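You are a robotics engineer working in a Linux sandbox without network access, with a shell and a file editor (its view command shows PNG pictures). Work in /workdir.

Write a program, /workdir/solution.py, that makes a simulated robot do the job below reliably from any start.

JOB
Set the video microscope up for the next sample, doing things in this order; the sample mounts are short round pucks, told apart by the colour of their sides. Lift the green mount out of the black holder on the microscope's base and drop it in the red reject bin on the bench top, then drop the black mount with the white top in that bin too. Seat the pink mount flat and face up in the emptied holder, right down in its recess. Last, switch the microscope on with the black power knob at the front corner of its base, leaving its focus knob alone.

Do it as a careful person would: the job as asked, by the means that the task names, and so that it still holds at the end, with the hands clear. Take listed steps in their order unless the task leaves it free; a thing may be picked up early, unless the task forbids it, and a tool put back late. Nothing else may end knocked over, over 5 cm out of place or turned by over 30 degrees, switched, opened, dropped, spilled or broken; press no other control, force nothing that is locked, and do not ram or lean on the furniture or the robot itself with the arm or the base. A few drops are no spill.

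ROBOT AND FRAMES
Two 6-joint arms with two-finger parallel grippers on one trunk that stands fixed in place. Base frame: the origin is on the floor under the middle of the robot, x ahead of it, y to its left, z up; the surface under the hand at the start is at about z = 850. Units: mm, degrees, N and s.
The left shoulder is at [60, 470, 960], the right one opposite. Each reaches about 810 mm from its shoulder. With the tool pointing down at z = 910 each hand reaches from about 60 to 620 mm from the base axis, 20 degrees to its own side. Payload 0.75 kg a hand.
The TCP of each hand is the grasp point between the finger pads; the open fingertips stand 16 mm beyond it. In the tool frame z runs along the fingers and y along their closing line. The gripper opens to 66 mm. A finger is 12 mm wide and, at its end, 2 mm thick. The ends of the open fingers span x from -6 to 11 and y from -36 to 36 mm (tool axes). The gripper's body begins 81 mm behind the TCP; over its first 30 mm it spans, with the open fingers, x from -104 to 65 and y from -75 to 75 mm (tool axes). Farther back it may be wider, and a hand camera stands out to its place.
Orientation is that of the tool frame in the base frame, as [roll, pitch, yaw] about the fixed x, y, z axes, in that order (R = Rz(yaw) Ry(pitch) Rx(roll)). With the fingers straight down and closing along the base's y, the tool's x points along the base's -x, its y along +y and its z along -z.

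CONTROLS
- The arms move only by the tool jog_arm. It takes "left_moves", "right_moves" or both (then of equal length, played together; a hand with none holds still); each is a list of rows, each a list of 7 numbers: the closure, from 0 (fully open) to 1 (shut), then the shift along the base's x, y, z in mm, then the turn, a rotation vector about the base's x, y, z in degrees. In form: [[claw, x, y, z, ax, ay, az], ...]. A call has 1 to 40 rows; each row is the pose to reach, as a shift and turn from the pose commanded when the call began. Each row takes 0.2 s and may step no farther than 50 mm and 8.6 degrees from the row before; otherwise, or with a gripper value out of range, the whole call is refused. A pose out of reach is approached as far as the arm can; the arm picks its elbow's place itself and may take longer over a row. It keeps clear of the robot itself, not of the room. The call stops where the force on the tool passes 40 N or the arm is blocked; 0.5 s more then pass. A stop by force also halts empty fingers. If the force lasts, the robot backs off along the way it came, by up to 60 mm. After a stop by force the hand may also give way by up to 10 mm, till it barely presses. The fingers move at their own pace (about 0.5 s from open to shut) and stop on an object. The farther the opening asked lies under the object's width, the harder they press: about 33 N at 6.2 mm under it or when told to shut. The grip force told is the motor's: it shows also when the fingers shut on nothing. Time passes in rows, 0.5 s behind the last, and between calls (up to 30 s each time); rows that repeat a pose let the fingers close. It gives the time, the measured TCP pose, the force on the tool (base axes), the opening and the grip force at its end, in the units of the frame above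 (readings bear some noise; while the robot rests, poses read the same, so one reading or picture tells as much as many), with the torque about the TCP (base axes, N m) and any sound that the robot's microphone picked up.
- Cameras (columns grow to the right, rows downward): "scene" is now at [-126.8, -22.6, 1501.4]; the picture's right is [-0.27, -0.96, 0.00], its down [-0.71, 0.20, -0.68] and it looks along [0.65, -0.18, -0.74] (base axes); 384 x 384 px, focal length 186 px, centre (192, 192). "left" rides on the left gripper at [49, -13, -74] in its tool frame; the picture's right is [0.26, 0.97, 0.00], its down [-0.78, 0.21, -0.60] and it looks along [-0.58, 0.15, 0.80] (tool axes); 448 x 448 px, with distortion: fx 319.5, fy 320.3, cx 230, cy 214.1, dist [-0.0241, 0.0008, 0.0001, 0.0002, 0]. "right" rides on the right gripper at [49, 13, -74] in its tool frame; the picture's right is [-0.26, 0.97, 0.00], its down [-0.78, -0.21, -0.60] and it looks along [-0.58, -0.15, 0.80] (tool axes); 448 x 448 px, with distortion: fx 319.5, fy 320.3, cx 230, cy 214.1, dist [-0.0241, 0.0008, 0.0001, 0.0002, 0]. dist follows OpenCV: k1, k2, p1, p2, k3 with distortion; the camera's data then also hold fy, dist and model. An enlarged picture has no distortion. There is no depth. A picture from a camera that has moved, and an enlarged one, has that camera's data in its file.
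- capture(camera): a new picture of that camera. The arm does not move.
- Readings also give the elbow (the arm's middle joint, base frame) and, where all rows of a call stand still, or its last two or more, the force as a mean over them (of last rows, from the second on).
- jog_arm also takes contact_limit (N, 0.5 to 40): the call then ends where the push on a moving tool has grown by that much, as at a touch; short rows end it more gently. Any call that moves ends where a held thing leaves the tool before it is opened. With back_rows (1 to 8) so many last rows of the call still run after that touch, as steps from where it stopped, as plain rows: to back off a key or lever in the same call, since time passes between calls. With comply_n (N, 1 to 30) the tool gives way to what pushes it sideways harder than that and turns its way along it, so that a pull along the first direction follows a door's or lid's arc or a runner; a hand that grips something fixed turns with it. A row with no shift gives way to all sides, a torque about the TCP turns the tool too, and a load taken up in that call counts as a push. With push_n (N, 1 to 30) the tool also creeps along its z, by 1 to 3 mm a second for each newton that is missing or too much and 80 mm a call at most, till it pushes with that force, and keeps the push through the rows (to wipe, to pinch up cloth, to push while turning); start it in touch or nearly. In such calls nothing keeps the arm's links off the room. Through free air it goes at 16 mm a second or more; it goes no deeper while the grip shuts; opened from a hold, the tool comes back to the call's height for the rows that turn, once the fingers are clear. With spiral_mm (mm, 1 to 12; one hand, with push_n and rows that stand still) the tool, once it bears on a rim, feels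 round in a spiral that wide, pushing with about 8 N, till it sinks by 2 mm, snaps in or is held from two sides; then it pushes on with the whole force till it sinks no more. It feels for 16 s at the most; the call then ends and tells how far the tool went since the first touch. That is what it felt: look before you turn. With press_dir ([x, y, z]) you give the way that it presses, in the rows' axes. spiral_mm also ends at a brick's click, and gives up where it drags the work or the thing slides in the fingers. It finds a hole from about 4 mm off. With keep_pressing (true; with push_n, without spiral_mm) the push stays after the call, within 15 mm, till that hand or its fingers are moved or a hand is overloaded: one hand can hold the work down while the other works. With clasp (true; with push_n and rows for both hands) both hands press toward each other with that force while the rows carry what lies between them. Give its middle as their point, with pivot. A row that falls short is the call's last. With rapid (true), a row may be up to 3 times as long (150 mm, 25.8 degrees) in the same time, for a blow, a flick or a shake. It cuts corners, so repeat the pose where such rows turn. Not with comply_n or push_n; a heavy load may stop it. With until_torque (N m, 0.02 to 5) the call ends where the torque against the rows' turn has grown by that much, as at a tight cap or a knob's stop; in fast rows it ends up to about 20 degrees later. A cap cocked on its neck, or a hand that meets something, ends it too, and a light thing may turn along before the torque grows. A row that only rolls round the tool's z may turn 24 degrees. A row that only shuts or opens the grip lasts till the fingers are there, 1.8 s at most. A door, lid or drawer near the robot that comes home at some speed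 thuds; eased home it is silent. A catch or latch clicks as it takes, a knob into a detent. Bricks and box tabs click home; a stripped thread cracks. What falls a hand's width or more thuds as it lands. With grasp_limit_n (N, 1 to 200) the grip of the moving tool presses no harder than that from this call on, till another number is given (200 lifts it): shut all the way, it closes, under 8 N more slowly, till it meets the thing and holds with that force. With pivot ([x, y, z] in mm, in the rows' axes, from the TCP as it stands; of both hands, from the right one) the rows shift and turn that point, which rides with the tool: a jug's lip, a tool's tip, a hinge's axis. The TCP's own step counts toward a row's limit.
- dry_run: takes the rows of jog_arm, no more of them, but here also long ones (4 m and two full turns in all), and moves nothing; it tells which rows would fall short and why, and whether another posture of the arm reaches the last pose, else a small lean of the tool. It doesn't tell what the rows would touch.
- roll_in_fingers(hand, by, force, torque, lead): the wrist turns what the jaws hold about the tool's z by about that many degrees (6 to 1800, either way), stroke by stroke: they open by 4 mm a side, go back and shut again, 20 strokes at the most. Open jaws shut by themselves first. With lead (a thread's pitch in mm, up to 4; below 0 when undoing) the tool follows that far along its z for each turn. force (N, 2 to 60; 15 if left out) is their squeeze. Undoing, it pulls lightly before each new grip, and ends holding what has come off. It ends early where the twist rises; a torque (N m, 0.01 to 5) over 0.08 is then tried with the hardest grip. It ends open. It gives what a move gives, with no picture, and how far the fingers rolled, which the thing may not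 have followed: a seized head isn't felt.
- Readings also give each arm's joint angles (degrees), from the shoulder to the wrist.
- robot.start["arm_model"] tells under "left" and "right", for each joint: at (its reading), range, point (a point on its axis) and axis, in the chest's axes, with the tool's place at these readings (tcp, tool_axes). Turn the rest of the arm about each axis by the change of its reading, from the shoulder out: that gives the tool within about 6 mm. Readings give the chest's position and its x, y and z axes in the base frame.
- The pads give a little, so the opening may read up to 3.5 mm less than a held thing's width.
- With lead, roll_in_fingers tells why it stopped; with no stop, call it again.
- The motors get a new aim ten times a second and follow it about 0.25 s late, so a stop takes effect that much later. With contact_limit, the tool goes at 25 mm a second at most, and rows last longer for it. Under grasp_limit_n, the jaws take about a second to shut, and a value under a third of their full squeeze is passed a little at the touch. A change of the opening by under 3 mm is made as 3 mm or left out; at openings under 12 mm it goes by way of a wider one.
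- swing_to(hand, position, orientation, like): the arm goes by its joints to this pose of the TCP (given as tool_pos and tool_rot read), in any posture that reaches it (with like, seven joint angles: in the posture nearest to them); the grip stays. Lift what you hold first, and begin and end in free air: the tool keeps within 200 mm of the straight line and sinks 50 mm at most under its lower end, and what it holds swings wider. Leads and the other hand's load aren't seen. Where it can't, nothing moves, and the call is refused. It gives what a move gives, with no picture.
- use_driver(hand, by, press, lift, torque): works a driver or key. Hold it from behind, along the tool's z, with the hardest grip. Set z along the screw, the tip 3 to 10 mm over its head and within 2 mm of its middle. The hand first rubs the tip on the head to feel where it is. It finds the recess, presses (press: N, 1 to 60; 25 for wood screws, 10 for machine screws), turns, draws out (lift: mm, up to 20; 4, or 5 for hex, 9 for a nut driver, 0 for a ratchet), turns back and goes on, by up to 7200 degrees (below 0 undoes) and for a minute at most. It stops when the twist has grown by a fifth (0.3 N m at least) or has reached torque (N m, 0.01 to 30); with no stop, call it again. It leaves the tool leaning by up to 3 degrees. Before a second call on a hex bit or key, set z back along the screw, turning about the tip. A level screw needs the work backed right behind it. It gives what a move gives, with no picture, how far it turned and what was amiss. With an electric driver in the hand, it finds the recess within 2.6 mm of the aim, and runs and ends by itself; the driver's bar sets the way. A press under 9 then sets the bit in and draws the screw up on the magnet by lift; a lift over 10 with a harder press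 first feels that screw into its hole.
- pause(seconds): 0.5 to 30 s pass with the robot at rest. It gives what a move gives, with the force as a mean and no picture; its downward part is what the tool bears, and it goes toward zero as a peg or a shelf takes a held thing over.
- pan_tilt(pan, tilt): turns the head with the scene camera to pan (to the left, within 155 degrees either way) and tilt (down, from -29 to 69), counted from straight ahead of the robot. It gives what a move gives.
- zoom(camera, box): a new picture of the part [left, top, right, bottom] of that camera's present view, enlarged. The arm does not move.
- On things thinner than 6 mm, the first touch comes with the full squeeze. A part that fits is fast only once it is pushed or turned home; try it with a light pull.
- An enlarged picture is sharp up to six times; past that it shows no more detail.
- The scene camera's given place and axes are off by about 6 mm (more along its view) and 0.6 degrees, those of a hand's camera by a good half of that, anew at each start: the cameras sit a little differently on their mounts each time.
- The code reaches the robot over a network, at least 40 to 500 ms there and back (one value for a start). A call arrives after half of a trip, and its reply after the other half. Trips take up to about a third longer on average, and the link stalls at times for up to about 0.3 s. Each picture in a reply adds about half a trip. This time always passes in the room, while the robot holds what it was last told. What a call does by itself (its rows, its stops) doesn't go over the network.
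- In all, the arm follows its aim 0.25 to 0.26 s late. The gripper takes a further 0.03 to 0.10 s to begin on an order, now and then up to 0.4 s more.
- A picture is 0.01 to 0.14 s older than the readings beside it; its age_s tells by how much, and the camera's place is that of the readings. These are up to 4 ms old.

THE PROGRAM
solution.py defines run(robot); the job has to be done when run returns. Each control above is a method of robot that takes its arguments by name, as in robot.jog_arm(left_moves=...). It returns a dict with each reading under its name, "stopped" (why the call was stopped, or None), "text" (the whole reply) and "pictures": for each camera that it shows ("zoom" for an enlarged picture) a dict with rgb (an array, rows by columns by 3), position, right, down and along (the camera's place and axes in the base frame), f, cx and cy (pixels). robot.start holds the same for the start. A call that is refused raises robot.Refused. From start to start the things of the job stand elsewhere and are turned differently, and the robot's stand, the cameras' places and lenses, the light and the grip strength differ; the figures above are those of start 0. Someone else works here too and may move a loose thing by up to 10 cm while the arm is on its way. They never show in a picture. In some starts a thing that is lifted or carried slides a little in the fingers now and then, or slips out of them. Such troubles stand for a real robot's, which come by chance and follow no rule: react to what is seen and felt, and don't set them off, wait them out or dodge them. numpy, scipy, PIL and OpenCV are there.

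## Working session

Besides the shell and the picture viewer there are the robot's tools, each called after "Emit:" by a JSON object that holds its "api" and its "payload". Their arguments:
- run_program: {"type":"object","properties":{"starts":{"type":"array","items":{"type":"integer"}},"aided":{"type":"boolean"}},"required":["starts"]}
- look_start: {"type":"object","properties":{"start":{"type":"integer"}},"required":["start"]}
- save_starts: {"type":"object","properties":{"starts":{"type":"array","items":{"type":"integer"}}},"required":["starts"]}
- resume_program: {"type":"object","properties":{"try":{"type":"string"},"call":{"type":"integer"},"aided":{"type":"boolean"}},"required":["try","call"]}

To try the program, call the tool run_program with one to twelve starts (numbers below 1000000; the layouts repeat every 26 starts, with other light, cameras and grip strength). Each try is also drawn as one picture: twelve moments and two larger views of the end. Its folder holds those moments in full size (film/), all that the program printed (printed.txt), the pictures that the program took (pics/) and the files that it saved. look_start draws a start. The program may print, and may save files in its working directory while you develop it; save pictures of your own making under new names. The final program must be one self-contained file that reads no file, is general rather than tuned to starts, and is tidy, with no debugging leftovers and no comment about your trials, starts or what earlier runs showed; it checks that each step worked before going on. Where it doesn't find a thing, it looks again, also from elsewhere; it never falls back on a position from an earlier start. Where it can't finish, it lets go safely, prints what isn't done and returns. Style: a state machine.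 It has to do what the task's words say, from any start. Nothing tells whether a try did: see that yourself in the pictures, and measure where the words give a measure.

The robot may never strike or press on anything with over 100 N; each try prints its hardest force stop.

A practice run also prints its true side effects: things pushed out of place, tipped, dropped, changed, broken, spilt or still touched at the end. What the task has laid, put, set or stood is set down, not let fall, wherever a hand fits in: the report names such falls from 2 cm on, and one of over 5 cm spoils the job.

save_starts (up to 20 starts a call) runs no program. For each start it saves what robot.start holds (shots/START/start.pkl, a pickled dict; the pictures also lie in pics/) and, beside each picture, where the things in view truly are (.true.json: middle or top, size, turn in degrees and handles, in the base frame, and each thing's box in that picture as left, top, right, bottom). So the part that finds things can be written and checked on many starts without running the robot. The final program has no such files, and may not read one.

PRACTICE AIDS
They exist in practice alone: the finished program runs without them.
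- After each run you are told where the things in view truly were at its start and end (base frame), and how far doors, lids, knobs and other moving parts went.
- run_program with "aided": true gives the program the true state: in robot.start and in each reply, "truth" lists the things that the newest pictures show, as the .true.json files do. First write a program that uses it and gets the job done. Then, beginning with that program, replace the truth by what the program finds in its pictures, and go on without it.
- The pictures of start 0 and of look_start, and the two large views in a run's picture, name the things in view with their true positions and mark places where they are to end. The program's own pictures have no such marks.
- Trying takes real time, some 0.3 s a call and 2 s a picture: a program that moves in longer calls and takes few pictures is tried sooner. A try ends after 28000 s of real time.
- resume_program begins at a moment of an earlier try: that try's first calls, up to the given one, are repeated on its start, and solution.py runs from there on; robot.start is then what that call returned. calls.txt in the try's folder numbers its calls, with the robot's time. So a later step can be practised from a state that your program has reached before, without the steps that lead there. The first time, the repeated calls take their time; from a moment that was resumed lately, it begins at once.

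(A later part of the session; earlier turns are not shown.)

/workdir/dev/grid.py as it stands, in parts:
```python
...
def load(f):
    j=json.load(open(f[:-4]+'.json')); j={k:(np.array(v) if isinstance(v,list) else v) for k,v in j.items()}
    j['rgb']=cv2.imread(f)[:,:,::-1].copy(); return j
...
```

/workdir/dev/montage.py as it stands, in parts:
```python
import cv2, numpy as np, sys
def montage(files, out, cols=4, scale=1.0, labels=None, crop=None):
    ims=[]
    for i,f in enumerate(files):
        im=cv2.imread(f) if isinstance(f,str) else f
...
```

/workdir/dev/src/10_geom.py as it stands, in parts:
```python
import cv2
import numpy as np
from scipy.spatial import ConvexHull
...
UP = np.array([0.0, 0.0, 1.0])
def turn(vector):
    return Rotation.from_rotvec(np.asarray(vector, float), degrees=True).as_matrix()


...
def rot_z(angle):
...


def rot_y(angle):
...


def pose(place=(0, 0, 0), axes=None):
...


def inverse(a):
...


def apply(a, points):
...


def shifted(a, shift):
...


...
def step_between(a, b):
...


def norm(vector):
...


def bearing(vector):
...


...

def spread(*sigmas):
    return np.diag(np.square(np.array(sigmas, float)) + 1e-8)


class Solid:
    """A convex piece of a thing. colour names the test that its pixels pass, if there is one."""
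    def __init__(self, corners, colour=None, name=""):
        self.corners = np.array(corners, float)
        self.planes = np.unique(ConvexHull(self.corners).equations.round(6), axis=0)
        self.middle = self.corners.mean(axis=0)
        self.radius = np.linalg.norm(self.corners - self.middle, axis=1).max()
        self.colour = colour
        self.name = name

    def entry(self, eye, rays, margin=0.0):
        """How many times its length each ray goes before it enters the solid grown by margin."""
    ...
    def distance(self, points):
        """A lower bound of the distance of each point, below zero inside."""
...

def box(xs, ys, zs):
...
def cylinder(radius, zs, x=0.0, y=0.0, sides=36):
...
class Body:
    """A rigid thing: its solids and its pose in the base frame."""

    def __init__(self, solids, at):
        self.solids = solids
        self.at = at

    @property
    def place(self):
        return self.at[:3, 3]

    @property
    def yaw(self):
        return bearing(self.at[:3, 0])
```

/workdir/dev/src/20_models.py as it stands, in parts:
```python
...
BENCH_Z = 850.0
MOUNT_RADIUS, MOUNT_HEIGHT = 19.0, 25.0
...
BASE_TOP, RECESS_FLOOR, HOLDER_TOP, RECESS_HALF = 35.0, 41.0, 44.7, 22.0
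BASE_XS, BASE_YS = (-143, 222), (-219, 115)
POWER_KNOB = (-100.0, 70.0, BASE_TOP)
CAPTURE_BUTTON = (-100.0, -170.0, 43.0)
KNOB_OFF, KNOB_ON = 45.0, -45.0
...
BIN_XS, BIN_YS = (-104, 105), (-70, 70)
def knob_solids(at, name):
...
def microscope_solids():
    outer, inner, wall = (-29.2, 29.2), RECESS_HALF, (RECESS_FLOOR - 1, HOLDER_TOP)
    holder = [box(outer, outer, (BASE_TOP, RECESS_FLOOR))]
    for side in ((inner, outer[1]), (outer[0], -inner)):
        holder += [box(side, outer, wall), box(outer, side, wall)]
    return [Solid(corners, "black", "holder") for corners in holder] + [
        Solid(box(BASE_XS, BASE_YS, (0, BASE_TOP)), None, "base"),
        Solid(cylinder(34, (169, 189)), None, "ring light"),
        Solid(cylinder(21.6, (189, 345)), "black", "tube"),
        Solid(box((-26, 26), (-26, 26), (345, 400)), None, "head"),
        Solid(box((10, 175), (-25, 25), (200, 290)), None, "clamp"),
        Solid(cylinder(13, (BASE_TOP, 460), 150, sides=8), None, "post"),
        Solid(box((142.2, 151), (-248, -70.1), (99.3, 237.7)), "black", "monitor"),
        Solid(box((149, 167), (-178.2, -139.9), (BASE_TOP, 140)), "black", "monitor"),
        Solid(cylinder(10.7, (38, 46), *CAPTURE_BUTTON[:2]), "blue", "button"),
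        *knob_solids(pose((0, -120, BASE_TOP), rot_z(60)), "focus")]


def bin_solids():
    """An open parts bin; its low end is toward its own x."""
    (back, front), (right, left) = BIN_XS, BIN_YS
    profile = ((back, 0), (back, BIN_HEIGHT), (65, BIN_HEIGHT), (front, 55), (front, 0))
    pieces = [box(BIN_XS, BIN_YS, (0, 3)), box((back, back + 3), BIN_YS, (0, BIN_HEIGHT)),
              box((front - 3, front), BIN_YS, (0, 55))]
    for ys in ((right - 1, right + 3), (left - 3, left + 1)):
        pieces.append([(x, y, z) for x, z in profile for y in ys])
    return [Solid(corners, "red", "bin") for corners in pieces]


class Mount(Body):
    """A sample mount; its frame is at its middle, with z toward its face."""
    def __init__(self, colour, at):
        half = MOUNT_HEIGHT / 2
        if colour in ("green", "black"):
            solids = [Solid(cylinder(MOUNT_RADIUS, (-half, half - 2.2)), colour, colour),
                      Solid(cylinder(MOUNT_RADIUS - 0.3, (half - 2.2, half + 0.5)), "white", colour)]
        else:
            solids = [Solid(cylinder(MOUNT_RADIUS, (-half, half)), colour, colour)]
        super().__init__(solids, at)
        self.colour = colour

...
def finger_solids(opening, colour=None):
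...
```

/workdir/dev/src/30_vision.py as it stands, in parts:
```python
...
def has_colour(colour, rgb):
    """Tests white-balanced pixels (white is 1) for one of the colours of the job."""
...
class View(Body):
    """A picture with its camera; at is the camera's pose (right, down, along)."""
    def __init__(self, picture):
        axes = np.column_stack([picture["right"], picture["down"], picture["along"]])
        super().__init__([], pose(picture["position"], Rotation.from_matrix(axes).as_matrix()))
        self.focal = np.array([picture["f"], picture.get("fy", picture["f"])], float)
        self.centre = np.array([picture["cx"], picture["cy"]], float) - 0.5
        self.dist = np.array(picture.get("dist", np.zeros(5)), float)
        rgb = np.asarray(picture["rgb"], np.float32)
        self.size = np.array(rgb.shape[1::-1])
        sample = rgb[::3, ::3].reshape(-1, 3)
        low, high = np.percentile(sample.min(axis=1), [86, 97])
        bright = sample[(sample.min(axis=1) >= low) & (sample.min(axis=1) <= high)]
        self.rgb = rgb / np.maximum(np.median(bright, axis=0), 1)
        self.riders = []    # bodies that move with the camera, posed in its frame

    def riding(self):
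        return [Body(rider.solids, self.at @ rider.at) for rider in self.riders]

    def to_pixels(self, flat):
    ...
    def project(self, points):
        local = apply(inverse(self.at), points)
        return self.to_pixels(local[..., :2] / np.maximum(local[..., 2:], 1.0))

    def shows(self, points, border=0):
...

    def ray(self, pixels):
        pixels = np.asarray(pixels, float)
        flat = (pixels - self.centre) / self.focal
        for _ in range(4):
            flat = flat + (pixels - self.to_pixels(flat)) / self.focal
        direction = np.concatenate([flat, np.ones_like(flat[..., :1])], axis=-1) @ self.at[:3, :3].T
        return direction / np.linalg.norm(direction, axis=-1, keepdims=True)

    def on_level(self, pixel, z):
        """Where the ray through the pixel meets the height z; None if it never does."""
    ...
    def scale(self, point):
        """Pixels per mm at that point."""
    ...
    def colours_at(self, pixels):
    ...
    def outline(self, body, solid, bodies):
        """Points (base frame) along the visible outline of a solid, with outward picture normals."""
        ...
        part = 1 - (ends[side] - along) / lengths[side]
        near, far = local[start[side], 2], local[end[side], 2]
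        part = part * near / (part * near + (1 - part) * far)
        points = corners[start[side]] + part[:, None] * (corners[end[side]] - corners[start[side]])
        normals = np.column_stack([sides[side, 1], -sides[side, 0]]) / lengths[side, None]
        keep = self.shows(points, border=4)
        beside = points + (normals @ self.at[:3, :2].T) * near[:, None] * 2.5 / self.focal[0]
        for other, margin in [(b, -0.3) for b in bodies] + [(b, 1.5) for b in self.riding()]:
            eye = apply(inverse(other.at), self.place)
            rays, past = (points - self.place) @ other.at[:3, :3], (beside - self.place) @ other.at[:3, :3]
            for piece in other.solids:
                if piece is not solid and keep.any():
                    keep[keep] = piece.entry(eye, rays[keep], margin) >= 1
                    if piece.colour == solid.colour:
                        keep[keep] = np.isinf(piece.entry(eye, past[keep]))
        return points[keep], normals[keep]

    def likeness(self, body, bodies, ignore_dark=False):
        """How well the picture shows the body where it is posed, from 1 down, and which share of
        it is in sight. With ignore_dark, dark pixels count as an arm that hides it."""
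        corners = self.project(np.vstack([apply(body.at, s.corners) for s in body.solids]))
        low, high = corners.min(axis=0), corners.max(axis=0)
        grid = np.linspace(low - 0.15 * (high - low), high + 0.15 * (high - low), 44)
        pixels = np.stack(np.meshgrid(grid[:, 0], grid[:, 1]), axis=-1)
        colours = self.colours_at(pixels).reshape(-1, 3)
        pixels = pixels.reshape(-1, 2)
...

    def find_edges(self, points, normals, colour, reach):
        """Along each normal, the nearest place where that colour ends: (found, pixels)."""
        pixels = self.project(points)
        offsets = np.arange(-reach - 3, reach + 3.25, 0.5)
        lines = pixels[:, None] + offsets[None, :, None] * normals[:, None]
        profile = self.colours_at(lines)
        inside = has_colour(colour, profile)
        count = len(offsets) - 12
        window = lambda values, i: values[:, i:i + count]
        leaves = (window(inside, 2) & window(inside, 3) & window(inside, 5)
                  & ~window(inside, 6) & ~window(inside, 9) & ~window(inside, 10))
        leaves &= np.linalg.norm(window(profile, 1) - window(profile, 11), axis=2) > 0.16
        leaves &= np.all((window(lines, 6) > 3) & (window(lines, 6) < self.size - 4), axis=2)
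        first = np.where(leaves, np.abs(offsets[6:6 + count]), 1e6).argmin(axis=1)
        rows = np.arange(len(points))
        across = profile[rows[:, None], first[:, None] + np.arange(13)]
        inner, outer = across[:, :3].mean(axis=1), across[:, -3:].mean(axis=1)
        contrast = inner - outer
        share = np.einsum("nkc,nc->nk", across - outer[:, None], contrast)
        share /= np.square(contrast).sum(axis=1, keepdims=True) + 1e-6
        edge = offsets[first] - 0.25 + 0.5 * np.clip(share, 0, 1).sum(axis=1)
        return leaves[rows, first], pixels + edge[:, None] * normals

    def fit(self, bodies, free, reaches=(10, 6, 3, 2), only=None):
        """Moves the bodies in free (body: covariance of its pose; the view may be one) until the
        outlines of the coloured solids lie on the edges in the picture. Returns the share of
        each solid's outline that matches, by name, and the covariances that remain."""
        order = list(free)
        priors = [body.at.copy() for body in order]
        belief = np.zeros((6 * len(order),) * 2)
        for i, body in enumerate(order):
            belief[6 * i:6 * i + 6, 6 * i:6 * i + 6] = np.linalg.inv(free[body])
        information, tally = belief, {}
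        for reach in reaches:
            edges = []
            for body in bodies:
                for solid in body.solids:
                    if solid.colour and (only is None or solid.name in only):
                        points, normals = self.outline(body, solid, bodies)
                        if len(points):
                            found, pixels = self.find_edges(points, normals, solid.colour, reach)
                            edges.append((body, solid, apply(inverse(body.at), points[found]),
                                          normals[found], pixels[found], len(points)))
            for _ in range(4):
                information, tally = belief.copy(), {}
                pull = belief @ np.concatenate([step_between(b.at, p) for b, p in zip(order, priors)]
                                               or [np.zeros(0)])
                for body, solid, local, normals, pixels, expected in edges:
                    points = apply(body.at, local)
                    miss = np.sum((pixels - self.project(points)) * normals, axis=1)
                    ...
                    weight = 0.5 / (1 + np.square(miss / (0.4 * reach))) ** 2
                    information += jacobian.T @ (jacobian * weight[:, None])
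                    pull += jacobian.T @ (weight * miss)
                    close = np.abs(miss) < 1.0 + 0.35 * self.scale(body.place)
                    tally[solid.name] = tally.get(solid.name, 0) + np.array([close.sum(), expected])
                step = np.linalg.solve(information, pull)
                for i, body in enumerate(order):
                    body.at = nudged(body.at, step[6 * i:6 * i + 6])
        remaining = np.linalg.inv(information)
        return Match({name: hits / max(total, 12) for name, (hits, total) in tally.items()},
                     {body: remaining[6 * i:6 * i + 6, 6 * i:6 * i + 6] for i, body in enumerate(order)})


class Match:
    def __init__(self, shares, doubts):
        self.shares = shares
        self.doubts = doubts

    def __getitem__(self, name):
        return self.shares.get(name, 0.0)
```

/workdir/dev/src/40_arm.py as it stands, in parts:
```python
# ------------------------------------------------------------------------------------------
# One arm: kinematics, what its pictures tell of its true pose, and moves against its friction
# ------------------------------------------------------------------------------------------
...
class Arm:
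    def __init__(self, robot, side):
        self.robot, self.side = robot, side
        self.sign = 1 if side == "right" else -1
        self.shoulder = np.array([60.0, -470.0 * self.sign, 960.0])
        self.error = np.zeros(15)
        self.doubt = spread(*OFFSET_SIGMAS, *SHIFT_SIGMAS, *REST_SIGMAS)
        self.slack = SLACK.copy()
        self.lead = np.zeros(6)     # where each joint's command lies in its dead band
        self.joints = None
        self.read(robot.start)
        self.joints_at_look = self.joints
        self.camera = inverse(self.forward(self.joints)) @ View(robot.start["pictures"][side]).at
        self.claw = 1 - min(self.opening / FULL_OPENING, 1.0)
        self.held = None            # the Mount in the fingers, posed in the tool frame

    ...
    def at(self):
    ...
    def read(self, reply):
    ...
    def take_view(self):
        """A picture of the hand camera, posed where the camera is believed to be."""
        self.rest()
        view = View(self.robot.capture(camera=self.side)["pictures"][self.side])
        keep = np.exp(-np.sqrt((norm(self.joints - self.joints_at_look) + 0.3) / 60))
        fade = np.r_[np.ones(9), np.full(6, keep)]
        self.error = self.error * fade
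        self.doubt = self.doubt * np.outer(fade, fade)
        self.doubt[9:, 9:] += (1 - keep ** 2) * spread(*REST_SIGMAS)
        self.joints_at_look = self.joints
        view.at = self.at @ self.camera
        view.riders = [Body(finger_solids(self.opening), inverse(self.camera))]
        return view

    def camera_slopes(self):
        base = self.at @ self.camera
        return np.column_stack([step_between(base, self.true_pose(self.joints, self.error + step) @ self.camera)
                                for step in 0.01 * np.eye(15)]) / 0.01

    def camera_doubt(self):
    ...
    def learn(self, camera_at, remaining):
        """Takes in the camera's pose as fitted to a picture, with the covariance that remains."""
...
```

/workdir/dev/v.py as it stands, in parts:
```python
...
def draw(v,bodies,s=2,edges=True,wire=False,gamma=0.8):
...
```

View /workdir/dev/m.png

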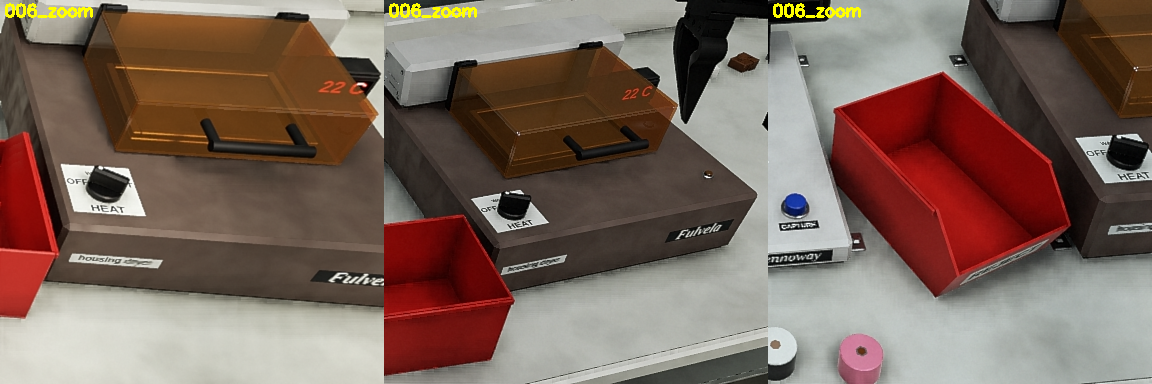

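```bash
cd /workdir/dev; python3 - <<'E'
import re
p='src/10_geom.py'; s=open(p).read()
s=s.replace('''    return Rotation.from_rotvec(np.asarray(vector, float), degrees=True).as_matrix()''','''    return cv2.Rodrigues(np.radians(np.asarray(vector, float)))[0]''')
s=s.replace('''        self.radius = np.linalg.norm(self.corners - self.middle, axis=1).max()
''','''        self.radius = np.linalg.norm(self.corners - self.middle, axis=1).max()
        self.low, self.high = self.corners.min(axis=0), self.corners.max(axis=0)
''')
s=s.replace('''    @property
    def yaw(self):
        return bearing(self.at[:3, 0])
''','''    @property
    def yaw(self):
        return bearing(self.at[:3, 0])

    @property
    def corners(self):
        return apply(self.at, np.vstack([solid.corners for solid in self.solids]))

    def local(self, points):
        return apply(inverse(self.at), points)
''')
s=s.replace('''def spread(*sigmas):''','''def within(point, xs, ys, margin=0.0):
    return xs[0] - margin < point[0] < xs[1] + margin and ys[0] - margin < point[1] < ys[1] + margin


def spread(*sigmas):''')
open(p,'w').write(s)

p='src/20_models.py'; s=open(p).read()
s=s.replace('''def bin_solids():''','''def neighbour_solids():
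    """The room of the instruments to both sides of the microscope and its bin."""
    return [Solid(box((-170, 300), (-900, -452), (0, 92))), Solid(box((-150, 300), (-900, -478), (0, 170))),
            Solid(box((-185, 300), (275, 700), (0, 150)))]


def bin_solids():''')
open(p,'w').write(s)

p='src/30_vision.py'; s=open(p).read()
a=s.index('    def likeness('); b=s.index('    def find_edges(')
s=s[:a]+'''    def render(self, body, bodies):
        """A grid of pixels over the body's place in the picture: the pixels, the colour of the
        foremost solid at each, where that is the body, and where the body is, hidden or not."""
        corners = np.clip(self.project(body.corners), -self.size, 2 * self.size)
        low, high = corners.min(axis=0), corners.max(axis=0)
        grid = np.linspace(low - 0.15 * (high - low), high + 0.15 * (high - low), 44)
        pixels = np.stack(np.meshgrid(grid[:, 0], grid[:, 1]), axis=-1).reshape(-1, 2)
        rays = self.ray(pixels)
        nearest, front = np.full(len(rays), np.inf), np.full(len(rays), "", "U8")
        covered, own = np.zeros(len(rays), bool), np.zeros(len(rays), bool)
        others = [(b, 0.0) for b in bodies if b is not body] + [(b, 1.0) for b in self.riding()]
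        for other, margin in [(body, 0.0)] + others:
            for piece in other.solids:
                depth = piece.entry(other.local(self.place), rays @ other.at[:3, :3], margin)
                first = depth < nearest
                nearest[first], own[first] = depth[first], other is body
                front[first] = piece.colour or ("black" if margin else "")
                covered |= first & (other is body)
        return pixels, front, own, covered

    def likeness(self, body, bodies):
        """How well the picture shows the body where it is posed, from 1 down, and which share of
        the body is in sight."""
        pixels, front, own, covered = self.render(body, bodies)
        colours = self.colours_at(pixels[None])[0]
        inside = np.all((pixels >= 0) & (pixels <= self.size - 1), axis=1)
        main, seen = body.solids[0].colour, own & inside
        spill = (inside & ~own & (front != main) & has_colour(main, colours)).sum()
        scores = []
        for colour in set(front[seen]):
            part = seen & (front == colour)
            if colour == main or part.sum() > 0.2 * seen.sum():
                scores.append((part & has_colour(colour, colours)).sum()
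                              / (part.sum() + spill * (colour == main)))
        return min(scores, default=0.0) * (main in front[seen]), seen.sum() / max(covered.sum(), 1)

    def centre_on(self, body, bodies, patch):
        """Slides the body on its level until its main colour lies on the patch."""
        for _ in range(2):
            pixels, front, own, _ = self.render(body, bodies)
            shown = own & (front == body.solids[0].colour) & np.all((pixels >= 0) & (pixels < self.size), axis=1)
            if shown.any():
                pixel = self.project(body.place) + patch.mean(axis=0) - pixels[shown].mean(axis=0)
                place = self.on_level(pixel, body.place[2])
                if place is not None:
                    body.at = pose(place, body.at[:3, :3])

    def turned_onto(self, body, span=9.0):
        """The camera's pose, turned by up to span so that the body's outline fits the picture best."""
        tilts, rolls = np.linspace(-span, span, 25), np.linspace(-span, span, 7)
        turns = Rotation.from_rotvec(box(tilts, tilts, rolls), degrees=True).as_matrix()
        scores = np.zeros(len(turns))
        for solid in body.solids:
            points, normals = self.outline(body, solid, [body]) if solid.colour else ([], [])
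            if len(points):
                mask = cv2.GaussianBlur(has_colour(solid.colour, self.rgb).astype(np.float32), (0, 0), 1.5)
                local = self.local(points[::2]) @ turns
                pixels = self.to_pixels(local[..., :2] / np.maximum(local[..., 2:], 1.0))
                inner, outer = (cv2.remap(mask, (pixels + side * normals[::2]).astype(np.float32), None,
                                          cv2.INTER_NEAREST, borderMode=cv2.BORDER_REPLICATE) for side in (-3, 3))
                scores += (inner - outer).sum(axis=1) / np.sqrt(len(points))
        return self.at @ pose(axes=turns[scores.argmax()])

'''+s[b:]
s=s.replace('''    def fit(self, bodies, free, reaches=(10, 6, 3, 2), only=None):
        """Moves the bodies in free (body: covariance of its pose; the view may be one) until the
        outlines of the coloured solids lie on the edges in the picture. Returns the share of
        each solid's outline that matches, by name, and the covariances that remain."""
        order = list(free)
        priors = [body.at.copy() for body in order]
''','''    def fit(self, shown, bodies, free, reaches=(10, 6, 3, 2), begin_at=None):
        """Moves what is in free (body or view: covariance of its pose) until the coloured solids of
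        the bodies in shown have their outlines on the picture's edges. bodies may hide them."""
        order = list(free)
        priors = [body.at.copy() for body in order]
        bodies = bodies + [body for body in shown if body not in bodies]
        if begin_at is not None:
            self.at = begin_at
''')
s=s.replace('''            for body in bodies:
                for solid in body.solids:
                    if solid.colour and (only is None or solid.name in only):''','''            for body in shown:
                for solid in body.solids:
                    if solid.colour:''')
a=s.index('        remaining = np.linalg.inv(information)')
s=s[:a]+'''        remaining = np.linalg.inv(information)
        steps = np.concatenate([step_between(b.at, p) for b, p in zip(order, priors)])
        return Match(tally, np.sqrt(steps @ belief @ steps),
                     {body: remaining[6 * i:6 * i + 6, 6 * i:6 * i + 6] for i, body in enumerate(order)})


class Match:
    """What a fit found: by name, how many outline points lie on edges and how many were expected;
    how many standard deviations it moved things; and the covariances that remain."""

    def __init__(self, tally, surprise, doubts):
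        self.tally, self.surprise, self.doubts = tally, surprise, doubts
        self.hits, self.expected = sum(tally.values(), np.zeros(2))
        self.share = self.hits / max(self.expected, 12)

'''
s=s.replace('apply(inverse(self.at), ','self.local(').replace('apply(inverse(other.at), ','other.local(').replace('apply(inverse(body.at), ','body.local(')
open(p,'w').write(s)
E
cat > src/50_bench.py <<'E'
# ------------------------------------------------------------------------------------------
# The bench: where its things are, as the cameras show them
# ------------------------------------------------------------------------------------------

MOUNT_COLOURS = ("green", "black", "pink", "blue")
HEAD_POSES = ((0, 45), (-30, 45), (30, 45), (0, 28))
TILES = ((-170, 130), (-190, -130), (-130, -390))      # from the holder; they cover the work area


class Bench:
    def __init__(self, robot):
        self.robot = robot
        self.scope = self.knob = self.bin = self.neighbours = None
        self.mounts = {}                # those that are known to stand free, by colour
        self.overview = None
        self.scene_fix = np.eye(4)      # how the scene camera truly sits

    def bodies(self, but=None):
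        found = (self.scope, self.knob, self.bin, *self.mounts.values())
        return [body for body in found if body is not None and body is not but]

    def spot(self, x, y, z=0.0):
        return apply(self.scope.at, (x, y, z))

    def in_bin(self, point, margin=0.0):
        return self.bin is not None and within(self.bin.local(point), BIN_XS, BIN_YS, margin)

    def in_holder(self, point):
        return norm(self.scope.local(point)[:2]) < RECESS_HALF

    def levels(self, point):
        """The heights on which a mount may rest there."""
        local, heights = self.scope.local(point), []
        if norm(local[:2]) < 32:
            heights.append(RECESS_FLOOR if norm(local[:2]) < 8 else HOLDER_TOP)
        elif within(local, BASE_XS, BASE_YS, 3):
            heights.append(BASE_TOP)
        if not within(local, BASE_XS, BASE_YS, 8):
            heights.append(3.0 if self.in_bin(point) else 0.0)
        return BENCH_Z + np.array(heights)

    # The scene camera

    def turn_head(self, pan, tilt):
        self.robot.pan_tilt(pan=pan, tilt=tilt)
        self.robot.pause(seconds=0.5)
        self.overview = View(self.robot.capture(camera="scene")["pictures"]["scene"])

    def zoom(self, pixel, half):
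        half = min(max(half, 32), self.overview.size.min() / 2)
        u, v = np.clip(pixel, half, self.overview.size - half)
        area = [float(edge) for edge in (u - half, v - half, u + half, v + half)]
        view = View(self.robot.zoom(camera="scene", box=area)["pictures"]["zoom"])
        view.at = view.at @ self.scene_fix
        return view

    def scene_view(self, point, radius):
        return self.zoom(self.overview.project(point), radius * self.overview.scale(point))

    def find_microscope(self):
        """Finds the microscope by the green mount in its holder, and sets the scene camera by it."""
        for head in HEAD_POSES:
            self.turn_head(*head)
            wide = self.zoom(self.overview.size / 2, 0.7 * self.overview.focal[0])
            for patch in wide.patches("green", 9)[:3]:
                place = wide.on_level(patch.mean(axis=0), BENCH_Z + RECESS_FLOOR + MOUNT_HEIGHT / 2)
                if place is not None and self.fit_microscope(self.scene_view(place + (0, -60, 50), 230), place):
                    return True
        return False

    def fit_microscope(self, view, near):
        green, given = Mount("green", pose(near)), view.at
        for patch in view.patches("green", 20)[:1]:
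            view.centre_on(green, [], patch)
        for yaw in (0, 8, -8, 16, -16, 24, -24, 32, -32):
            view.at = given
            scope = Body(microscope_solids(), pose((*green.place[:2], BENCH_Z), rot_z(yaw)))
            free = {scope: spread(20, 20, 0, 0, 0, 3), view: spread(6, 6, 8, 0.6, 0.6, 0.6)}
            if view.fit([scope], [green], free, (16, 12, 8, 5, 3, 2)).share > 0.6:
                self.scope, self.scene_fix = scope, inverse(given) @ view.at
                self.neighbours = Body(neighbour_solids(), scope.at)
                self.knob = Body(knob_solids(np.eye(4), "power"), scope.at @ pose(POWER_KNOB, rot_z(KNOB_OFF)))
                self.notice_knob(view)
                self.notice_mount(view, "green")
                return True
        return False

    def scan(self, colours):
        """Looks over the whole work area for the bin and the mounts of those colours."""
        for colour in colours:
            self.mounts.pop(colour, None)
        views = [self.scene_view(self.spot(x, y), 240) for x, y in TILES]
        for view in reversed(views):
            if self.notice_bin(view):
                break
        for colour in colours:
            score, mount = max((self.search(view, colour) for view in views), key=lambda found: found[0])
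            if score > 0.5:
                self.mounts[colour] = mount

    def is_bare(self, view, point, radius):
        """Whether the picture shows nothing but light bench top around the point."""
        ring = np.vstack([cylinder(r, (0,), sides=16) for r in np.linspace(5, radius, 5)]) + point
        colours = view.colours_at(view.project(ring)[None])[0]
        plain = (colours.min(axis=1) > 0.5) & (np.ptp(colours, axis=1) < 0.13)
        return bool(np.mean(plain & view.shows(ring)) > 0.96)

    # Finding things in any picture

    def notice_knob(self, view):
        """Measures how the power knob is turned; None if the picture does not tell."""
        best, angle = 0.55, None
        for guess in np.arange(-90, 90, 22.5):
            knob = Body(self.knob.solids, self.scope.at @ pose(POWER_KNOB, rot_z(guess)))
            view.fit([knob], self.bodies(self.knob), {knob: spread(1.5, 1.5, 0.5, 0, 0, 12)}, (6, 3, 2))
            score, sight = view.likeness(knob, self.bodies(self.knob))
            if score > best and sight > 0.6:
                best, angle = score, (knob.yaw - self.scope.yaw + 90) % 180 - 90
        if angle is not None:
            self.knob.at = self.scope.at @ pose(POWER_KNOB, rot_z(angle))
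        return angle

    def notice_bin(self, view):
        """Finds the bin where it was, or else by its red patch; False if the picture does not show it."""
        others = [body for body in self.bodies(self.bin) if not self.in_bin(body.place)]
        solids = self.bin.solids if self.bin else bin_solids()

        def settled(body):
            reach = np.clip(12 * view.scale(body.place), 8, 20)
            view.fit([body], others, {body: spread(15, 15, 2, 0, 0, 8)}, (reach, reach / 2, 4, 3))
            body.at = pose((*body.place[:2], BENCH_Z), rot_z(body.yaw))
            score, sight = view.likeness(body, others)
            return score * (sight > 0.3), body

        found = [settled(Body(solids, self.bin.at))] if self.bin else []
        if not found or found[0][0] < 0.85:
            patches = view.patches("red", 300)
            place = view.on_level(np.vstack(patches).mean(axis=0), BENCH_Z + 50) if patches else None
            if place is not None:
                guesses = [Body(solids, pose(place - 50 * UP, rot_z(yaw))) for yaw in range(0, 360, 15)]
                for guess in guesses:
                    view.centre_on(guess, others, np.vstack(patches))
                guesses.sort(key=lambda guess: -view.likeness(guess, others)[0])
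                found += [settled(guess) for guess in guesses[:5]]
        score, body = max(found, key=lambda pair: pair[0], default=(0, None))
        if score > 0.78:
            self.bin = body
        return score > 0.78

    def settle(self, view, mount, loose=False):
        """Fits a guessed mount to the picture and tells how well it is then shown."""
        others = self.bodies(self.mounts.get(mount.colour))
        lean = 12 if loose else 0
        free = {mount: spread(8, 8, 3 if loose else 0.5, lean, lean, 0 if abs(mount.axis[2]) > 0.99 else 15)}
        reach = np.clip(6 * view.scale(mount.place), 4, 16)
        view.fit([mount], others, free, (reach, reach / 2, 2))
        score, sight = view.likeness(mount, others)
        return score * min(1.0, sight / 0.45)

    def search(self, view, colour):
        """The best showing of that mount anywhere in the picture: (score, mount)."""
        upright, upside_down = np.eye(3), rot_y(180)
        lying = [rot_z(yaw) @ rot_y(90) for yaw in range(0, 180 if colour in ("pink", "blue") else 360, 30)]
        others, best = self.bodies(self.mounts.get(colour)), (0.0, None)
        patches = view.patches(colour, 12)[:14]
        for family, penalty in (([upright], 0.0), ([upside_down] + lying, 0.08)):
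            guesses = []
            for patch in patches:
                for axes in family:
                    guesses += self.guesses(view, Mount(colour, pose(axes=axes)), patch, others)
            guesses.sort(key=lambda guess: -view.likeness(guess, others)[0])
            for guess in guesses[:4]:
                best = max(best, (self.settle(view, guess) - penalty, guess), key=lambda found: found[0])
            if best[0] > 0.75 or colour == "blue":
                break
        return best

    def guesses(self, view, sample, patch, others):
        """Mounts turned like the sample that would rest on something and show as that patch."""
        found = []
        for level in BENCH_Z + np.array([0.0, BASE_TOP, RECESS_FLOOR]):
            place = view.on_level(patch.mean(axis=0), level + sample.depth)
            if place is None or not within(self.scope.local(place), (-420, 260), (-620, 320)):
                continue
            if not 0.08 < len(patch) / (view.scale(place) ** 2 * 4 * MOUNT_RADIUS ** 2) < 1.8:
                continue
            knobs = [self.knob.place, self.spot(*FOCUS_KNOB), self.spot(*CAPTURE_BUTTON)]
            if min(norm(np.cross(knob + 8 * UP - view.place, view.ray(patch.mean(axis=0)))) for knob in knobs) < 12:
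                continue
            mount = sample.posed(pose(place, sample.at[:3, :3]))
            view.centre_on(mount, others, patch)
            for height in self.levels(mount.place):
                if abs(height - level) < 4:
                    found.append(mount.posed(pose((*mount.place[:2], height + mount.depth), mount.at[:3, :3])))
        return found

    def notice_mount(self, view, colour):
        """Finds the mount where it was, or else anywhere in the picture; None if it is not shown."""
        found = []
        if colour in self.mounts:
            mount = self.mounts[colour].posed(self.mounts[colour].at)
            found.append((self.settle(view, mount), mount))
        if not found or found[0][0] < 0.75:
            found.append(self.search(view, colour))
        score, mount = max(found, key=lambda pair: pair[0])
        if score < 0.55:
            return None
        self.mounts[colour] = mount
        self.notice_face(view, mount)
        return mount

    def notice_face(self, view, mount):
        """Turns a mount of one colour end for end if the specimen shows that its face is the other end."""
        toward = view.place - mount.place
        slant = mount.axis @ toward / norm(toward)
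        end = np.sign(slant) * MOUNT_HEIGHT / 2
        points = apply(mount.at, np.vstack([cylinder(r, (end,), sides=12) for r in (1.5, 3.5)]))
        if mount.colour == "pink" and abs(slant) > 0.3 and view.sees(points, self.bodies(mount)):
            plain = has_colour("pink", view.colours_at(view.project(points)[None])).mean() > 0.85
            if plain == (slant > 0):
                mount.at = mount.at @ pose(axes=rot_y(180))

    # The hand cameras

    def look(self, arm):
        """A picture of the hand camera. What it shows of the microscope corrects the arm's pose."""
        view = arm.take_view()
        if arm.held:
            self.notice_held(arm, view)
        believed, doubt = view.at, arm.camera_doubt()
        for searching in (False, True):
            begin_at = view.turned_onto(self.scope) if searching else None
            match = view.fit([self.scope, self.knob], self.bodies(), {view: doubt}, (12, 8, 5, 3, 2), begin_at)
            view.anchored = match.share > 0.6 and match.hits > 40 and match.surprise < 7
            if view.anchored:
                arm.learn(view.at, match.doubts[view])
                break
            view.at = believed
            if match.expected < 80:
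                break
        return view

    def notice_held(self, arm, view):
        """Measures how the mount lies in the fingers."""
        axes = arm.at[:3, :3]
        frame = np.kron(np.eye(2), axes)
        doubt = frame @ spread(6, 0.7, 6, 2, 14, 2) @ frame.T
        found = []
        for shift in ((0, 0, 0), (6, 0, 3), (0, 0, 8), (-5, 0, 0), (10, 0, 8)):
            mount = arm.held.posed(shifted(arm.at @ arm.held.at, axes @ shift))
            view.fit([mount], [], {mount: doubt}, (16, 10, 6, 3, 2))
            found.append((view.likeness(mount, [])[0], mount))
            if found[-1][0] > 0.85:
                break
        view.held_score, mount = max(found, key=lambda pair: pair[0])
        if view.held_score > 0.6:
            arm.held = mount.posed(inverse(arm.at) @ mount.at)
        view.riders.append(arm.held.posed(inverse(arm.camera) @ arm.held.at))

    def look_for(self, arm, colour):
        """Finds the mount with the hand camera; that it rests on its support corrects the arm's pose."""
        view = self.look(arm)
        mount = self.notice_mount(view, colour)
        if mount and abs(mount.axis[2]) > 0.99:
            seen = mount.posed(mount.at)
            free = {view: arm.camera_doubt(), seen: spread(8, 8, 0.5, 0.3, 0.3, 0)}
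            match = view.fit([seen], self.bodies(mount), free, (4, 3, 2))
            if match.share > 0.5 and match.surprise < 6:
                arm.learn(view.at, match.doubts[view])
                mount.at = pose(seen.place, mount.at[:3, :3])
        return mount

E
python3 - <<'E'
p='/workdir/dev/src/20_models.py'; s=open(p).read()
s=s.replace('''CAPTURE_BUTTON =''','''FOCUS_KNOB = (0.0, -120.0, BASE_TOP)
CAPTURE_BUTTON =''').replace('pose((0, -120, BASE_TOP), rot_z(60))','pose(FOCUS_KNOB, rot_z(60))')
s=s.replace('''    @property
    def axis(self):''','''    def posed(self, at):
        """The same mount at another pose."""
        other = copy(self)
        other.at = at
        return other

    @property
    def axis(self):''')
open(p,'w').write(s)
p='/workdir/dev/src/10_geom.py'; s=open(p).read()
s=s.replace('import cv2\n','from copy import copy\nfrom enum import Enum, auto\nfrom itertools import product\n\nimport cv2\n')
open(p,'w').write(s)
p='/workdir/dev/src/30_vision.py'; s=open(p).read()
s=s.replace('''    def ray(self, pixels):''','''    def sees(self, points, bodies):
        """Whether all the points are in the picture with none of the bodies before them."""
        rays = points - self.place
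        return bool(self.shows(points, border=2).all()) and all(
            piece.entry(body.local(self.place), rays @ body.at[:3, :3]).min() >= 1
            for body in bodies + self.riding() for piece in body.solids)

    def ray(self, pixels):''')
s=s.replace('''        self.riders = []    # bodies that move with the camera, posed in its frame
''','''        self.riders = []        # bodies that move with the camera, posed in its frame
        self.anchored = False   # whether its pose has been fitted to the microscope
        self.held_score = 0.0   # how well it shows the mount in the fingers
''')
open(p,'w').write(s)
p='/workdir/dev/src/40_arm.py'; s=open(p).read()
s=s.replace('''        view.at = self.at @ self.camera
        view.riders =''','''        if not self.camera_set:
            self.set_camera(view)
        view.at = self.at @ self.camera
        view.riders =''')
s=s.replace('''    def camera_slopes(self):''','''    def set_camera(self, view):
        """Finds how the camera truly sits on the hand from the outlines of the open fingers."""
        view.at = self.camera
        fingers = Body(finger_solids(self.opening, "black"), np.eye(4))
        match = view.fit([fingers], [], {view: spread(3, 3, 4, 0.05, 0.05, 0.05)}, (30, 16, 8, 4, 2))
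        if match.share > 0.5:
            self.camera, self.camera_set = view.at, True

    def camera_slopes(self):''')
s=s.replace('''        self.claw = 1 - min''','''        self.camera_set = False
        self.claw = 1 - min''')
open(p,'w').write(s)
E
cat > t7.py <<'E'
# offline test of scene + hand perception on the recorded experiment
exec(open('/workdir/dev/v.py').read())
import time
for s in (0,13,6):
    D=pickle.load(open(f'/workdir/runs/007_start{s}/data.pkl','rb')); H=D['H']
    class R:
        start=pickle.load(open(f'/workdir/shots/{s}/start.pkl','rb'))
        def pause(self,seconds): return self.rep
        def capture(self,camera): return {'pictures':{camera:self.pic}}
    r=R(); B=Bench(r); sc=[p['pic'] for p in D['pics'] if p['h']=='scene']
    t=time.time(); print(s,H,B.fit_microscope(View(sc[0]),H+(5,5,12.5)),B.scope.place,B.scope.yaw,'knob',B.knob.yaw,B.mounts['green'].place,time.time()-t)
    for pic in sc:
        v=View(pic); v.at=v.at@B.scene_fix; t=time.time()
        print('  bin',B.notice_bin(v),B.bin and (B.bin.place,round(B.bin.yaw)),'%.1fs'%(time.time()-t),end=' ')
        for c in MOUNT_COLOURS:
            t=time.time(); sc_,m=B.search(v,c)
            if m and sc_>.2: print(c,'%.2f'%sc_,m.place,m.axis[2].round(1),'%.1fs'%(time.time()-t),end=' ')
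        print()
    print([(t['name'][:6],t['centre'],t['yaw']) for t in D['truth'] if 'mount' in t['name'] or t['name']=='reject bin'])
    for h in ('left','right'):
        a=Arm(r,h)
        for p in [p for p in D['pics'] if p['h']==h][:9]:
            r.pic=p['pic']; r.rep={h+'_tool_pos':p['p'],h+'_tool_rot':Rotation.from_matrix(p['R']).as_euler('xyz',degrees=True),h+'_joint angles':np.insert(p['q'],2,0),h+'_gripper_width':p['w']}
            a.read(r.rep); before=a.at; t=time.time(); v=B.look(a); st=step_between(before,a.at)
            m=B.notice_mount(v,'green')
            print('   ',h,a.camera_set,v.anchored,st,m and m.place-B.scope.place,'%.1fs'%(time.time()-t))
E
python3 t7.py
```

```text
0 [590. -20. 891.] True [587.4 -22.1 850. ] -0.27224074347833094 knob 42.58987868851976 [586.9 -22.1 903.5] 0.32250404357910156
  bin False None 0.4s green 0.82 [586.9 -22.1 903.5] 1.0 0.1s black 0.23 [562.2 -21.4 907.2] -1.0 1.3s pink 0.92 [ 358.  -188.8  862.5] 1.0 0.0s 
  bin False None 0.0s green 0.88 [587.1 -22.2 903.5] 1.0 0.1s black 0.84 [ 746.5 -183.   904. ] 0.0 1.9s 
  bin True (array([ 411.8, -345. ,  850. ]), 85) 0.5s black 0.78 [ 554.7 -583.9  869. ] -0.0 2.2s pink 0.93 [ 358.5 -189.   862.4] 1.0 0.1s 
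  bin True (array([ 409.7, -342.7,  850. ]), 84) 0.0s black 0.78 [ 560.7 -593.5  862.5] -1.0 2.0s 
  bin False (array([ 409.7, -342.7,  850. ]), 84) 0.0s black 0.34 [434.4 256.9 862.5] 1.0 1.3s 
[('rough ', [590.0, -20.0, 904.0], 0.0), ('rough ', [310.0, -61.0, 863.0], 145.0), ('polish', [361.0, -188.0, 863.0], -54.0), ('reject', [410.0, -341.0, 900.0], 175.0), ('polish', [380.0, 150.0, 863.0], 0.0)]
    left True True [-1.3 -5.1 -1.8  0.3 -1.8 -2.6] [-0.6  0.1 53.5] 0.2s
    left True True [ 0.1 -0.5  1.4 -0.1 -0.1 -0.1] [-0.9  0.1 53.6] 0.1s
    left True True [ 0.7 -0.3 -0.1  0.  -0.1 -0. ] [-0.9 -0.1 53.6] 0.2s
    left True True [ 0.3 -0.5 -0.2  0.1 -0.1 -0. ] [-1.1 -0.2 53.6] 0.2s
    left True True [-0.2  0.1 -0.6 -0.1 -0.1  0.2] [-3.   0.1 53.5] 0.1s
    left True True [-0.   0.3  0.6 -0.1 -0.  -0. ] [-1.6 -0.3 53.2] 0.2s
    left True True [ 0.1 -0.   0.3  0.1  0.2  0.2] [-0.4 -0.4 53.2] 0.2s
    left True True [ 0.2  0.4 -0.6  0.  -0.2 -0.4] [-0.2 -0.1 53.1] 0.2s
    left True True [ 0.1 -0.4  0.3 -0.   0.2  0.1] [ 0.4 -0.6 53.2] 0.2s
    right True True [-1.4 -9.8 -0.4  0.9  4.  -0.1] [-0.4  0.3 53.2] 0.2s
    right True True [0.  0.1 0.5 0.3 0.1 0.2] [-0.2  0.7 53.2] 0.1s
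    right True True [-0.1  0.2  1.3  0.1 -0.1  0. ] [ 0.1  0.6 53.2] 0.2s
    right True True [ 0.7  0.5  1.1  0.2 -0.2 -0.2] [ 0.2  0.9 53.2] 0.2s
    right True True [-0.2  0.6  0.1 -0.1 -0.2 -0.1] [ 0.3  0.7 53.2] 0.2s
    right True True [ 0.4  0.1 -0.2 -0.1 -0.  -0.1] [-0.2  0.1 53.3] 0.1s
    right True True [-0.5  0.1 -0.3 -0.1 -0.1  0.1] [ 0.4  0.2 53.1] 0.1s
    right True True [ 0.8  0.   0.1  0.   0.1 -0.2] [-0.4 -0.1 53.1] 0.1s
    right True True [-0.5 -0.3 -0.3  0.  -0.1  0.2] [ 0.8  0.7 53. ] 0.1s
13 [590.  30. 891.] True [590.3  30.  850. ] 0.25032967041459253 knob 45.188993932662775 [589.6  30.2 903.5] 0.31227946281433105
  bin True (array([ 542.5, -316.7,  850. ]), -68) 0.5s green 0.78 [589.6  30.2 903.5] 1.0 0.1s black 0.24 [546.1  29.5 904. ] -0.0 1.1s pink 0.25 [ 325.9 -172.   862.5] 1.0 0.3s blue 0.79 [378.9 198.7 862.5] 1.0 0.0s 
  bin False (array([ 542.5, -316.7,  850. ]), -68) 0.0s green 0.85 [589.9  30.1 903.5] 1.0 0.1s black 0.27 [ 419.6 -160.8  869. ] -0.0 1.4s 
  bin True (array([ 529. , -288.2,  850. ]), 21) 0.6s black 0.85 [340.  -97.7 862.5] 1.0 0.2s pink 0.95 [ 325.9 -171.9  862.5] 1.0 0.0s 
  bin True (array([ 526.3, -286.3,  850. ]), 22) 0.0s black 0.73 [ 564.  -534.2  862.5] -1.0 0.7s 
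  bin False (array([ 526.3, -286.3,  850. ]), 22) 0.0s black 0.29 [397.4 282.7 869. ] -0.0 1.3s blue 0.86 [379.7 197.5 862.5] 1.0 0.0s 
[('rough ', [590.0, 30.0, 904.0], 0.0), ('rough ', [338.0, -97.0, 863.0], -159.0), ('polish', [324.0, -171.0, 863.0], -180.0), ('polish', [380.0, 200.0, 863.0], 0.0), ('reject', [498.0, -297.0, 900.0], -69.0)]
    left True True [-1.2  0.2 -1.  -0.1  0.7 -1.2] [-1.  -0.  53.5] 0.2s
    left True True [ 0.8  0.5  0.3 -0.1  0.   0.1] [-0.9 -0.2 53.5] 0.1s
    left True True [ 1.4  1.2 -0.7  0.3  0.   0.5] [-1.2 -0.2 53.6] 0.1s
    left True True [ 0.3  0.4 -0.6  0.1 -0.1  0.3] [-1.4 -0.2 53.6] 0.1s
    left True True [ 0.9  0.3  0.3 -0.2 -0.3  0.2] [-1.1 -0.3 53.6] 0.1s
    left True True [ 0.1 -1.3 -0.7 -0.2 -0.1 -0.1] [-2.4  0.1 53.6] 0.1s
    left True True [-0.1  0.  -0.2 -0.1  0.  -0.1] [-3.3  0.2 53.3] 0.1s
    left True True [ 0.1  0.6  1.   0.3  0.2 -0. ] [-0.4  0.3 53.3] 0.1s
    left True True [-0.6  0.  -1.1 -0.3 -0.3  0.1] [-2.2  0.4 53.3] 0.1s
    right True True [ 3.  -2.3 -2.3 -1.  -0.1  0.1] [-0.2  0.8 53.3] 0.2s
    right True True [-1.   0.5  1.3  0.4 -0.2  0.2] [ 0.3  0.6 53.3] 0.1s
    right True True [ 0.5  0.5  0.4  0.2 -0.1  0.1] [ 0.2  0.4 53.3] 0.2s
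    right True True [-0.6  0.2  0.3  0.1 -0.1  0. ] [ 0.4  0.4 53.4] 0.1s
    right True True [ 1.   0.2 -0.2 -0.2  0.1 -0. ] [ 0.2  0.2 53.3] 0.1s
    right True True [ 0.6  1.1  0.9  0.2 -0.1 -0.2] [ 5.7  1.4 53.4] 0.1s
    right True True [-0.1 -1.3 -1.3 -0.1  0.2  0.1] [ 0.2 -0.3 53.2] 0.1s
    right True True [-1.1 -0.   0.  -0.1 -0.1  0.3] [ 0.8  0.1 53.2] 0.1s
    right True True [-0.1  0.1  0.4  0.2  0.1 -0.2] [ 0.8  0.8 53.2] 0.2s
6 [590. 180. 891.] True [587.3 173.8 850. ] -0.8777318223650054 knob 43.88742694811009 [586.4 173.8 903.5] 0.29360055923461914
  bin False None 0.0s green 0.87 [586.4 173.8 903.5] 1.0 0.1s black 0.25 [542.6 167.8 904. ] 0.0 0.7s 
  bin False None 0.0s green 0.90 [586.7 173.9 903.5] 1.0 0.1s black 0.44 [399.6  76.8 862.6] 1.0 1.8s 
  bin True (array([ 474. , -185.1,  850. ]), -1) 0.5s black 0.43 [ 488.2 -294.6  869. ] -0.0 1.2s pink 0.89 [377.9 -44.6 862.4] 1.0 0.1s 
  bin False (array([ 474. , -185.1,  850. ]), -1) 0.5s black 0.68 [ 545.4 -364.7  869. ] -0.0 1.7s 
  bin False (array([ 474. , -185.1,  850. ]), -1) 0.0s black 0.25 [438.1 449.8 862.5] 1.0 0.9s blue 0.58 [380.2 344.9 862.5] 1.0 0.0s 
[('rough ', [590.0, 180.0, 904.0], 0.0), ('rough ', [403.0, 80.0, 863.0], 93.0), ('polish', [383.0, -42.0, 863.0], -176.0), ('polish', [380.0, 350.0, 863.0], 0.0), ('reject', [480.0, -180.0, 900.0], 90.0)]
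    left True True [-4.  -3.2  0.1 -4.4  3.1  2.6] [-1.   0.2 53.5] 0.2s
    left True True [-2.7  0.2  0.4 -0.3 -0.2 -0. ] [-0.8  0.2 53.6] 0.1s
    left True True [ 0.9 -1.3 -0.1  0.2  0.2 -0.1] [-1.   0.1 53.6] 0.1s
    left True True [-0.3 -0.5  1.1 -0.4 -0.   0.1] [-1.1 -0.  53.6] 0.1s
    left True True [ 0.4 -0.3 -0.1 -0.2 -0.3  0. ] [-1.4  0.1 53.7] 0.1s
    left True True [ 0.1 -0.2  0.5 -0.  -0.  -0.1] [-1.5  0.1 53.7] 0.2s
    left True True [ 0.1  0.4 -0.4  0.1 -0.  -0.1] [-2.5  0.4 53.6] 0.1s
    left True True [ 0.3 -0.3 -0.  -0.   0.1 -0.1] [-2.3  0.3 53.3] 0.1s
    left True True [-0.1  0.5  0.1  0.  -0.  -0. ] [-2.2  0.2 53.3] 0.1s
```

```bash
cd /workdir/dev; python3 - <<'E'
p='src/50_bench.py'; s=open(p).read()
s=s.replace('''        view.fit([mount], others, free, (reach, reach / 2, 2))
        score, sight = view.likeness(mount, others)
        return score * min(1.0, sight / 0.45)''','''        match = view.fit([mount], others, free, (reach, reach / 2, 2))
        score, sight = view.likeness(mount, others)
        hits, expected = match.tally.get(mount.colour, (0, 0))
        return score * min(1.0, sight / 0.45) * min(1.0, hits / max(0.65 * expected, 8))''')
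s=s.replace('''            if place is None or not within(self.scope.local(place), (-420, 260), (-620, 320)):
                continue
''','''            if place is None or not self.is_open(place):
                continue
''')
s=s.replace('''    def levels(self, point):''','''    def is_open(self, point):
        """Whether the point is in the work area, where a hand can get."""
        local = self.scope.local(point)
        return within(local, (-430, 130), (-620, 400)) and all(
            solid.distance(local[None])[0] > 0 for solid in self.neighbours.solids)

    def levels(self, point):''')
s=s.replace('''            view.fit([body], others, {body: spread(15, 15, 2, 0, 0, 8)}, (reach, reach / 2, 4, 3))
            body.at = pose((*body.place[:2], BENCH_Z), rot_z(body.yaw))
            score, sight = view.likeness(body, others)
''','''            match = view.fit([body], others, {body: spread(15, 15, 2, 0, 0, 8)}, (reach, reach / 2, 4, 3))
            body.at = pose((*body.place[:2], BENCH_Z), rot_z(body.yaw))
            score, sight = view.likeness(body, others)
            print('     bin',body.place,round(body.yaw),'%.2f %.2f %.2f'%(score,sight,match.share))
''')
open(p,'w').write(s)
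p='src/20_models.py'; s=open(p).read()
s=s.replace('''"white", colour)]''','''"white", "face")]''')
open(p,'w').write(s)
E
cat > t8.py <<'E'
exec(open('/workdir/dev/v.py').read())
ims=[]
for s in (0,13,6):
    D=pickle.load(open(f'/workdir/runs/007_start{s}/data.pkl','rb')); H=D['H']
    B=Bench(None); sc=[p['pic'] for p in D['pics'] if p['h']=='scene']
    B.fit_microscope(View(sc[0]),H+(5,5,12.5))
    v=View(sc[2]); v.at=v.at@B.scene_fix
    print(s,B.notice_bin(v))
    for c in MOUNT_COLOURS: B.notice_mount(v,c)
    ims.append(draw(v,B.bodies(),1.3))
    m=np.zeros_like(ims[-1][:384,:384])
    for c,col in dict(red=(0,0,255),black=(90,90,90),pink=(255,0,255),white=(255,255,255)).items(): m[has_colour(c,v.rgb)]=col
    ims.append(m)
    for pic in sc:
        v=View(pic); v.at=v.at@B.scene_fix
        sc_,m=B.search(v,'black')
        if m: print('  black %.2f'%sc_,m.place,m.axis[2].round(1))
montage(ims[::2]+ims[1::2],'m.png',3)
E
python3 t8.py
```

```text
     bin [ 411.8 -345.   850. ] 85 0.93 1.00 0.65
     bin [ 411.9 -345.   850. ] 85 0.93 1.00 0.65
     bin [ 410.4 -356.2  850. ] -95 0.89 1.00 0.53
     bin [ 410.4 -356.2  850. ] -95 0.89 1.00 0.53
     bin [ 413.9 -350.9  850. ] 95 0.89 0.99 0.25
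0 True
  black 0.12 [ 428.4 -247.6  872. ] -0.0
  black 0.24 [562.3 -21.4 907.2] -1.0
  black 0.02 [ 415.5 -207.7  869. ] -0.0
  black 0.06 [ 226.1 -553.8  869. ] -0.0
  black 0.13 [434.4 256.9 862.5] 1.0
     bin [ 529.  -288.2  850. ] 21 0.92 0.99 0.53
     bin [ 529.1 -288.1  850. ] 21 0.92 0.99 0.54
     bin [ 501.7 -299.   850. ] -158 0.88 1.00 0.51
     bin [ 501.8 -299.   850. ] -158 0.88 1.00 0.52
     bin [ 514.2 -306.   850. ] -82 0.83 1.00 0.19
13 True
  black 0.15 [565.8  28.7 907.2] -1.0
  black 0.23 [561.6  30.3 913.7] 0.0
  black 0.69 [340.  -97.7 862.5] 1.0
  black 0.04 [397.4 282.7 869. ] -0.0
     bin [ 473.5 -184.7  850. ] -1 0.88 1.00 0.49
     bin [ 472.6 -183.7  850. ] -1 0.87 1.00 0.51
     bin [ 439.8 -217.5  850. ] -91 0.80 0.84 0.24
     bin [ 474.  -185.1  850. ] -1 0.88 1.00 0.47
     bin [ 448.1 -215.2  850. ] -83 0.80 0.87 0.08
6 True
  black 0.15 [562.4 167.6 907.2] -1.0
  black 0.00 [364.  72. 869.] -0.0
  black 0.03 [412.1 -16.6 869. ] 0.0
  black 0.07 [438.1 449.8 862.5] 1.0
```

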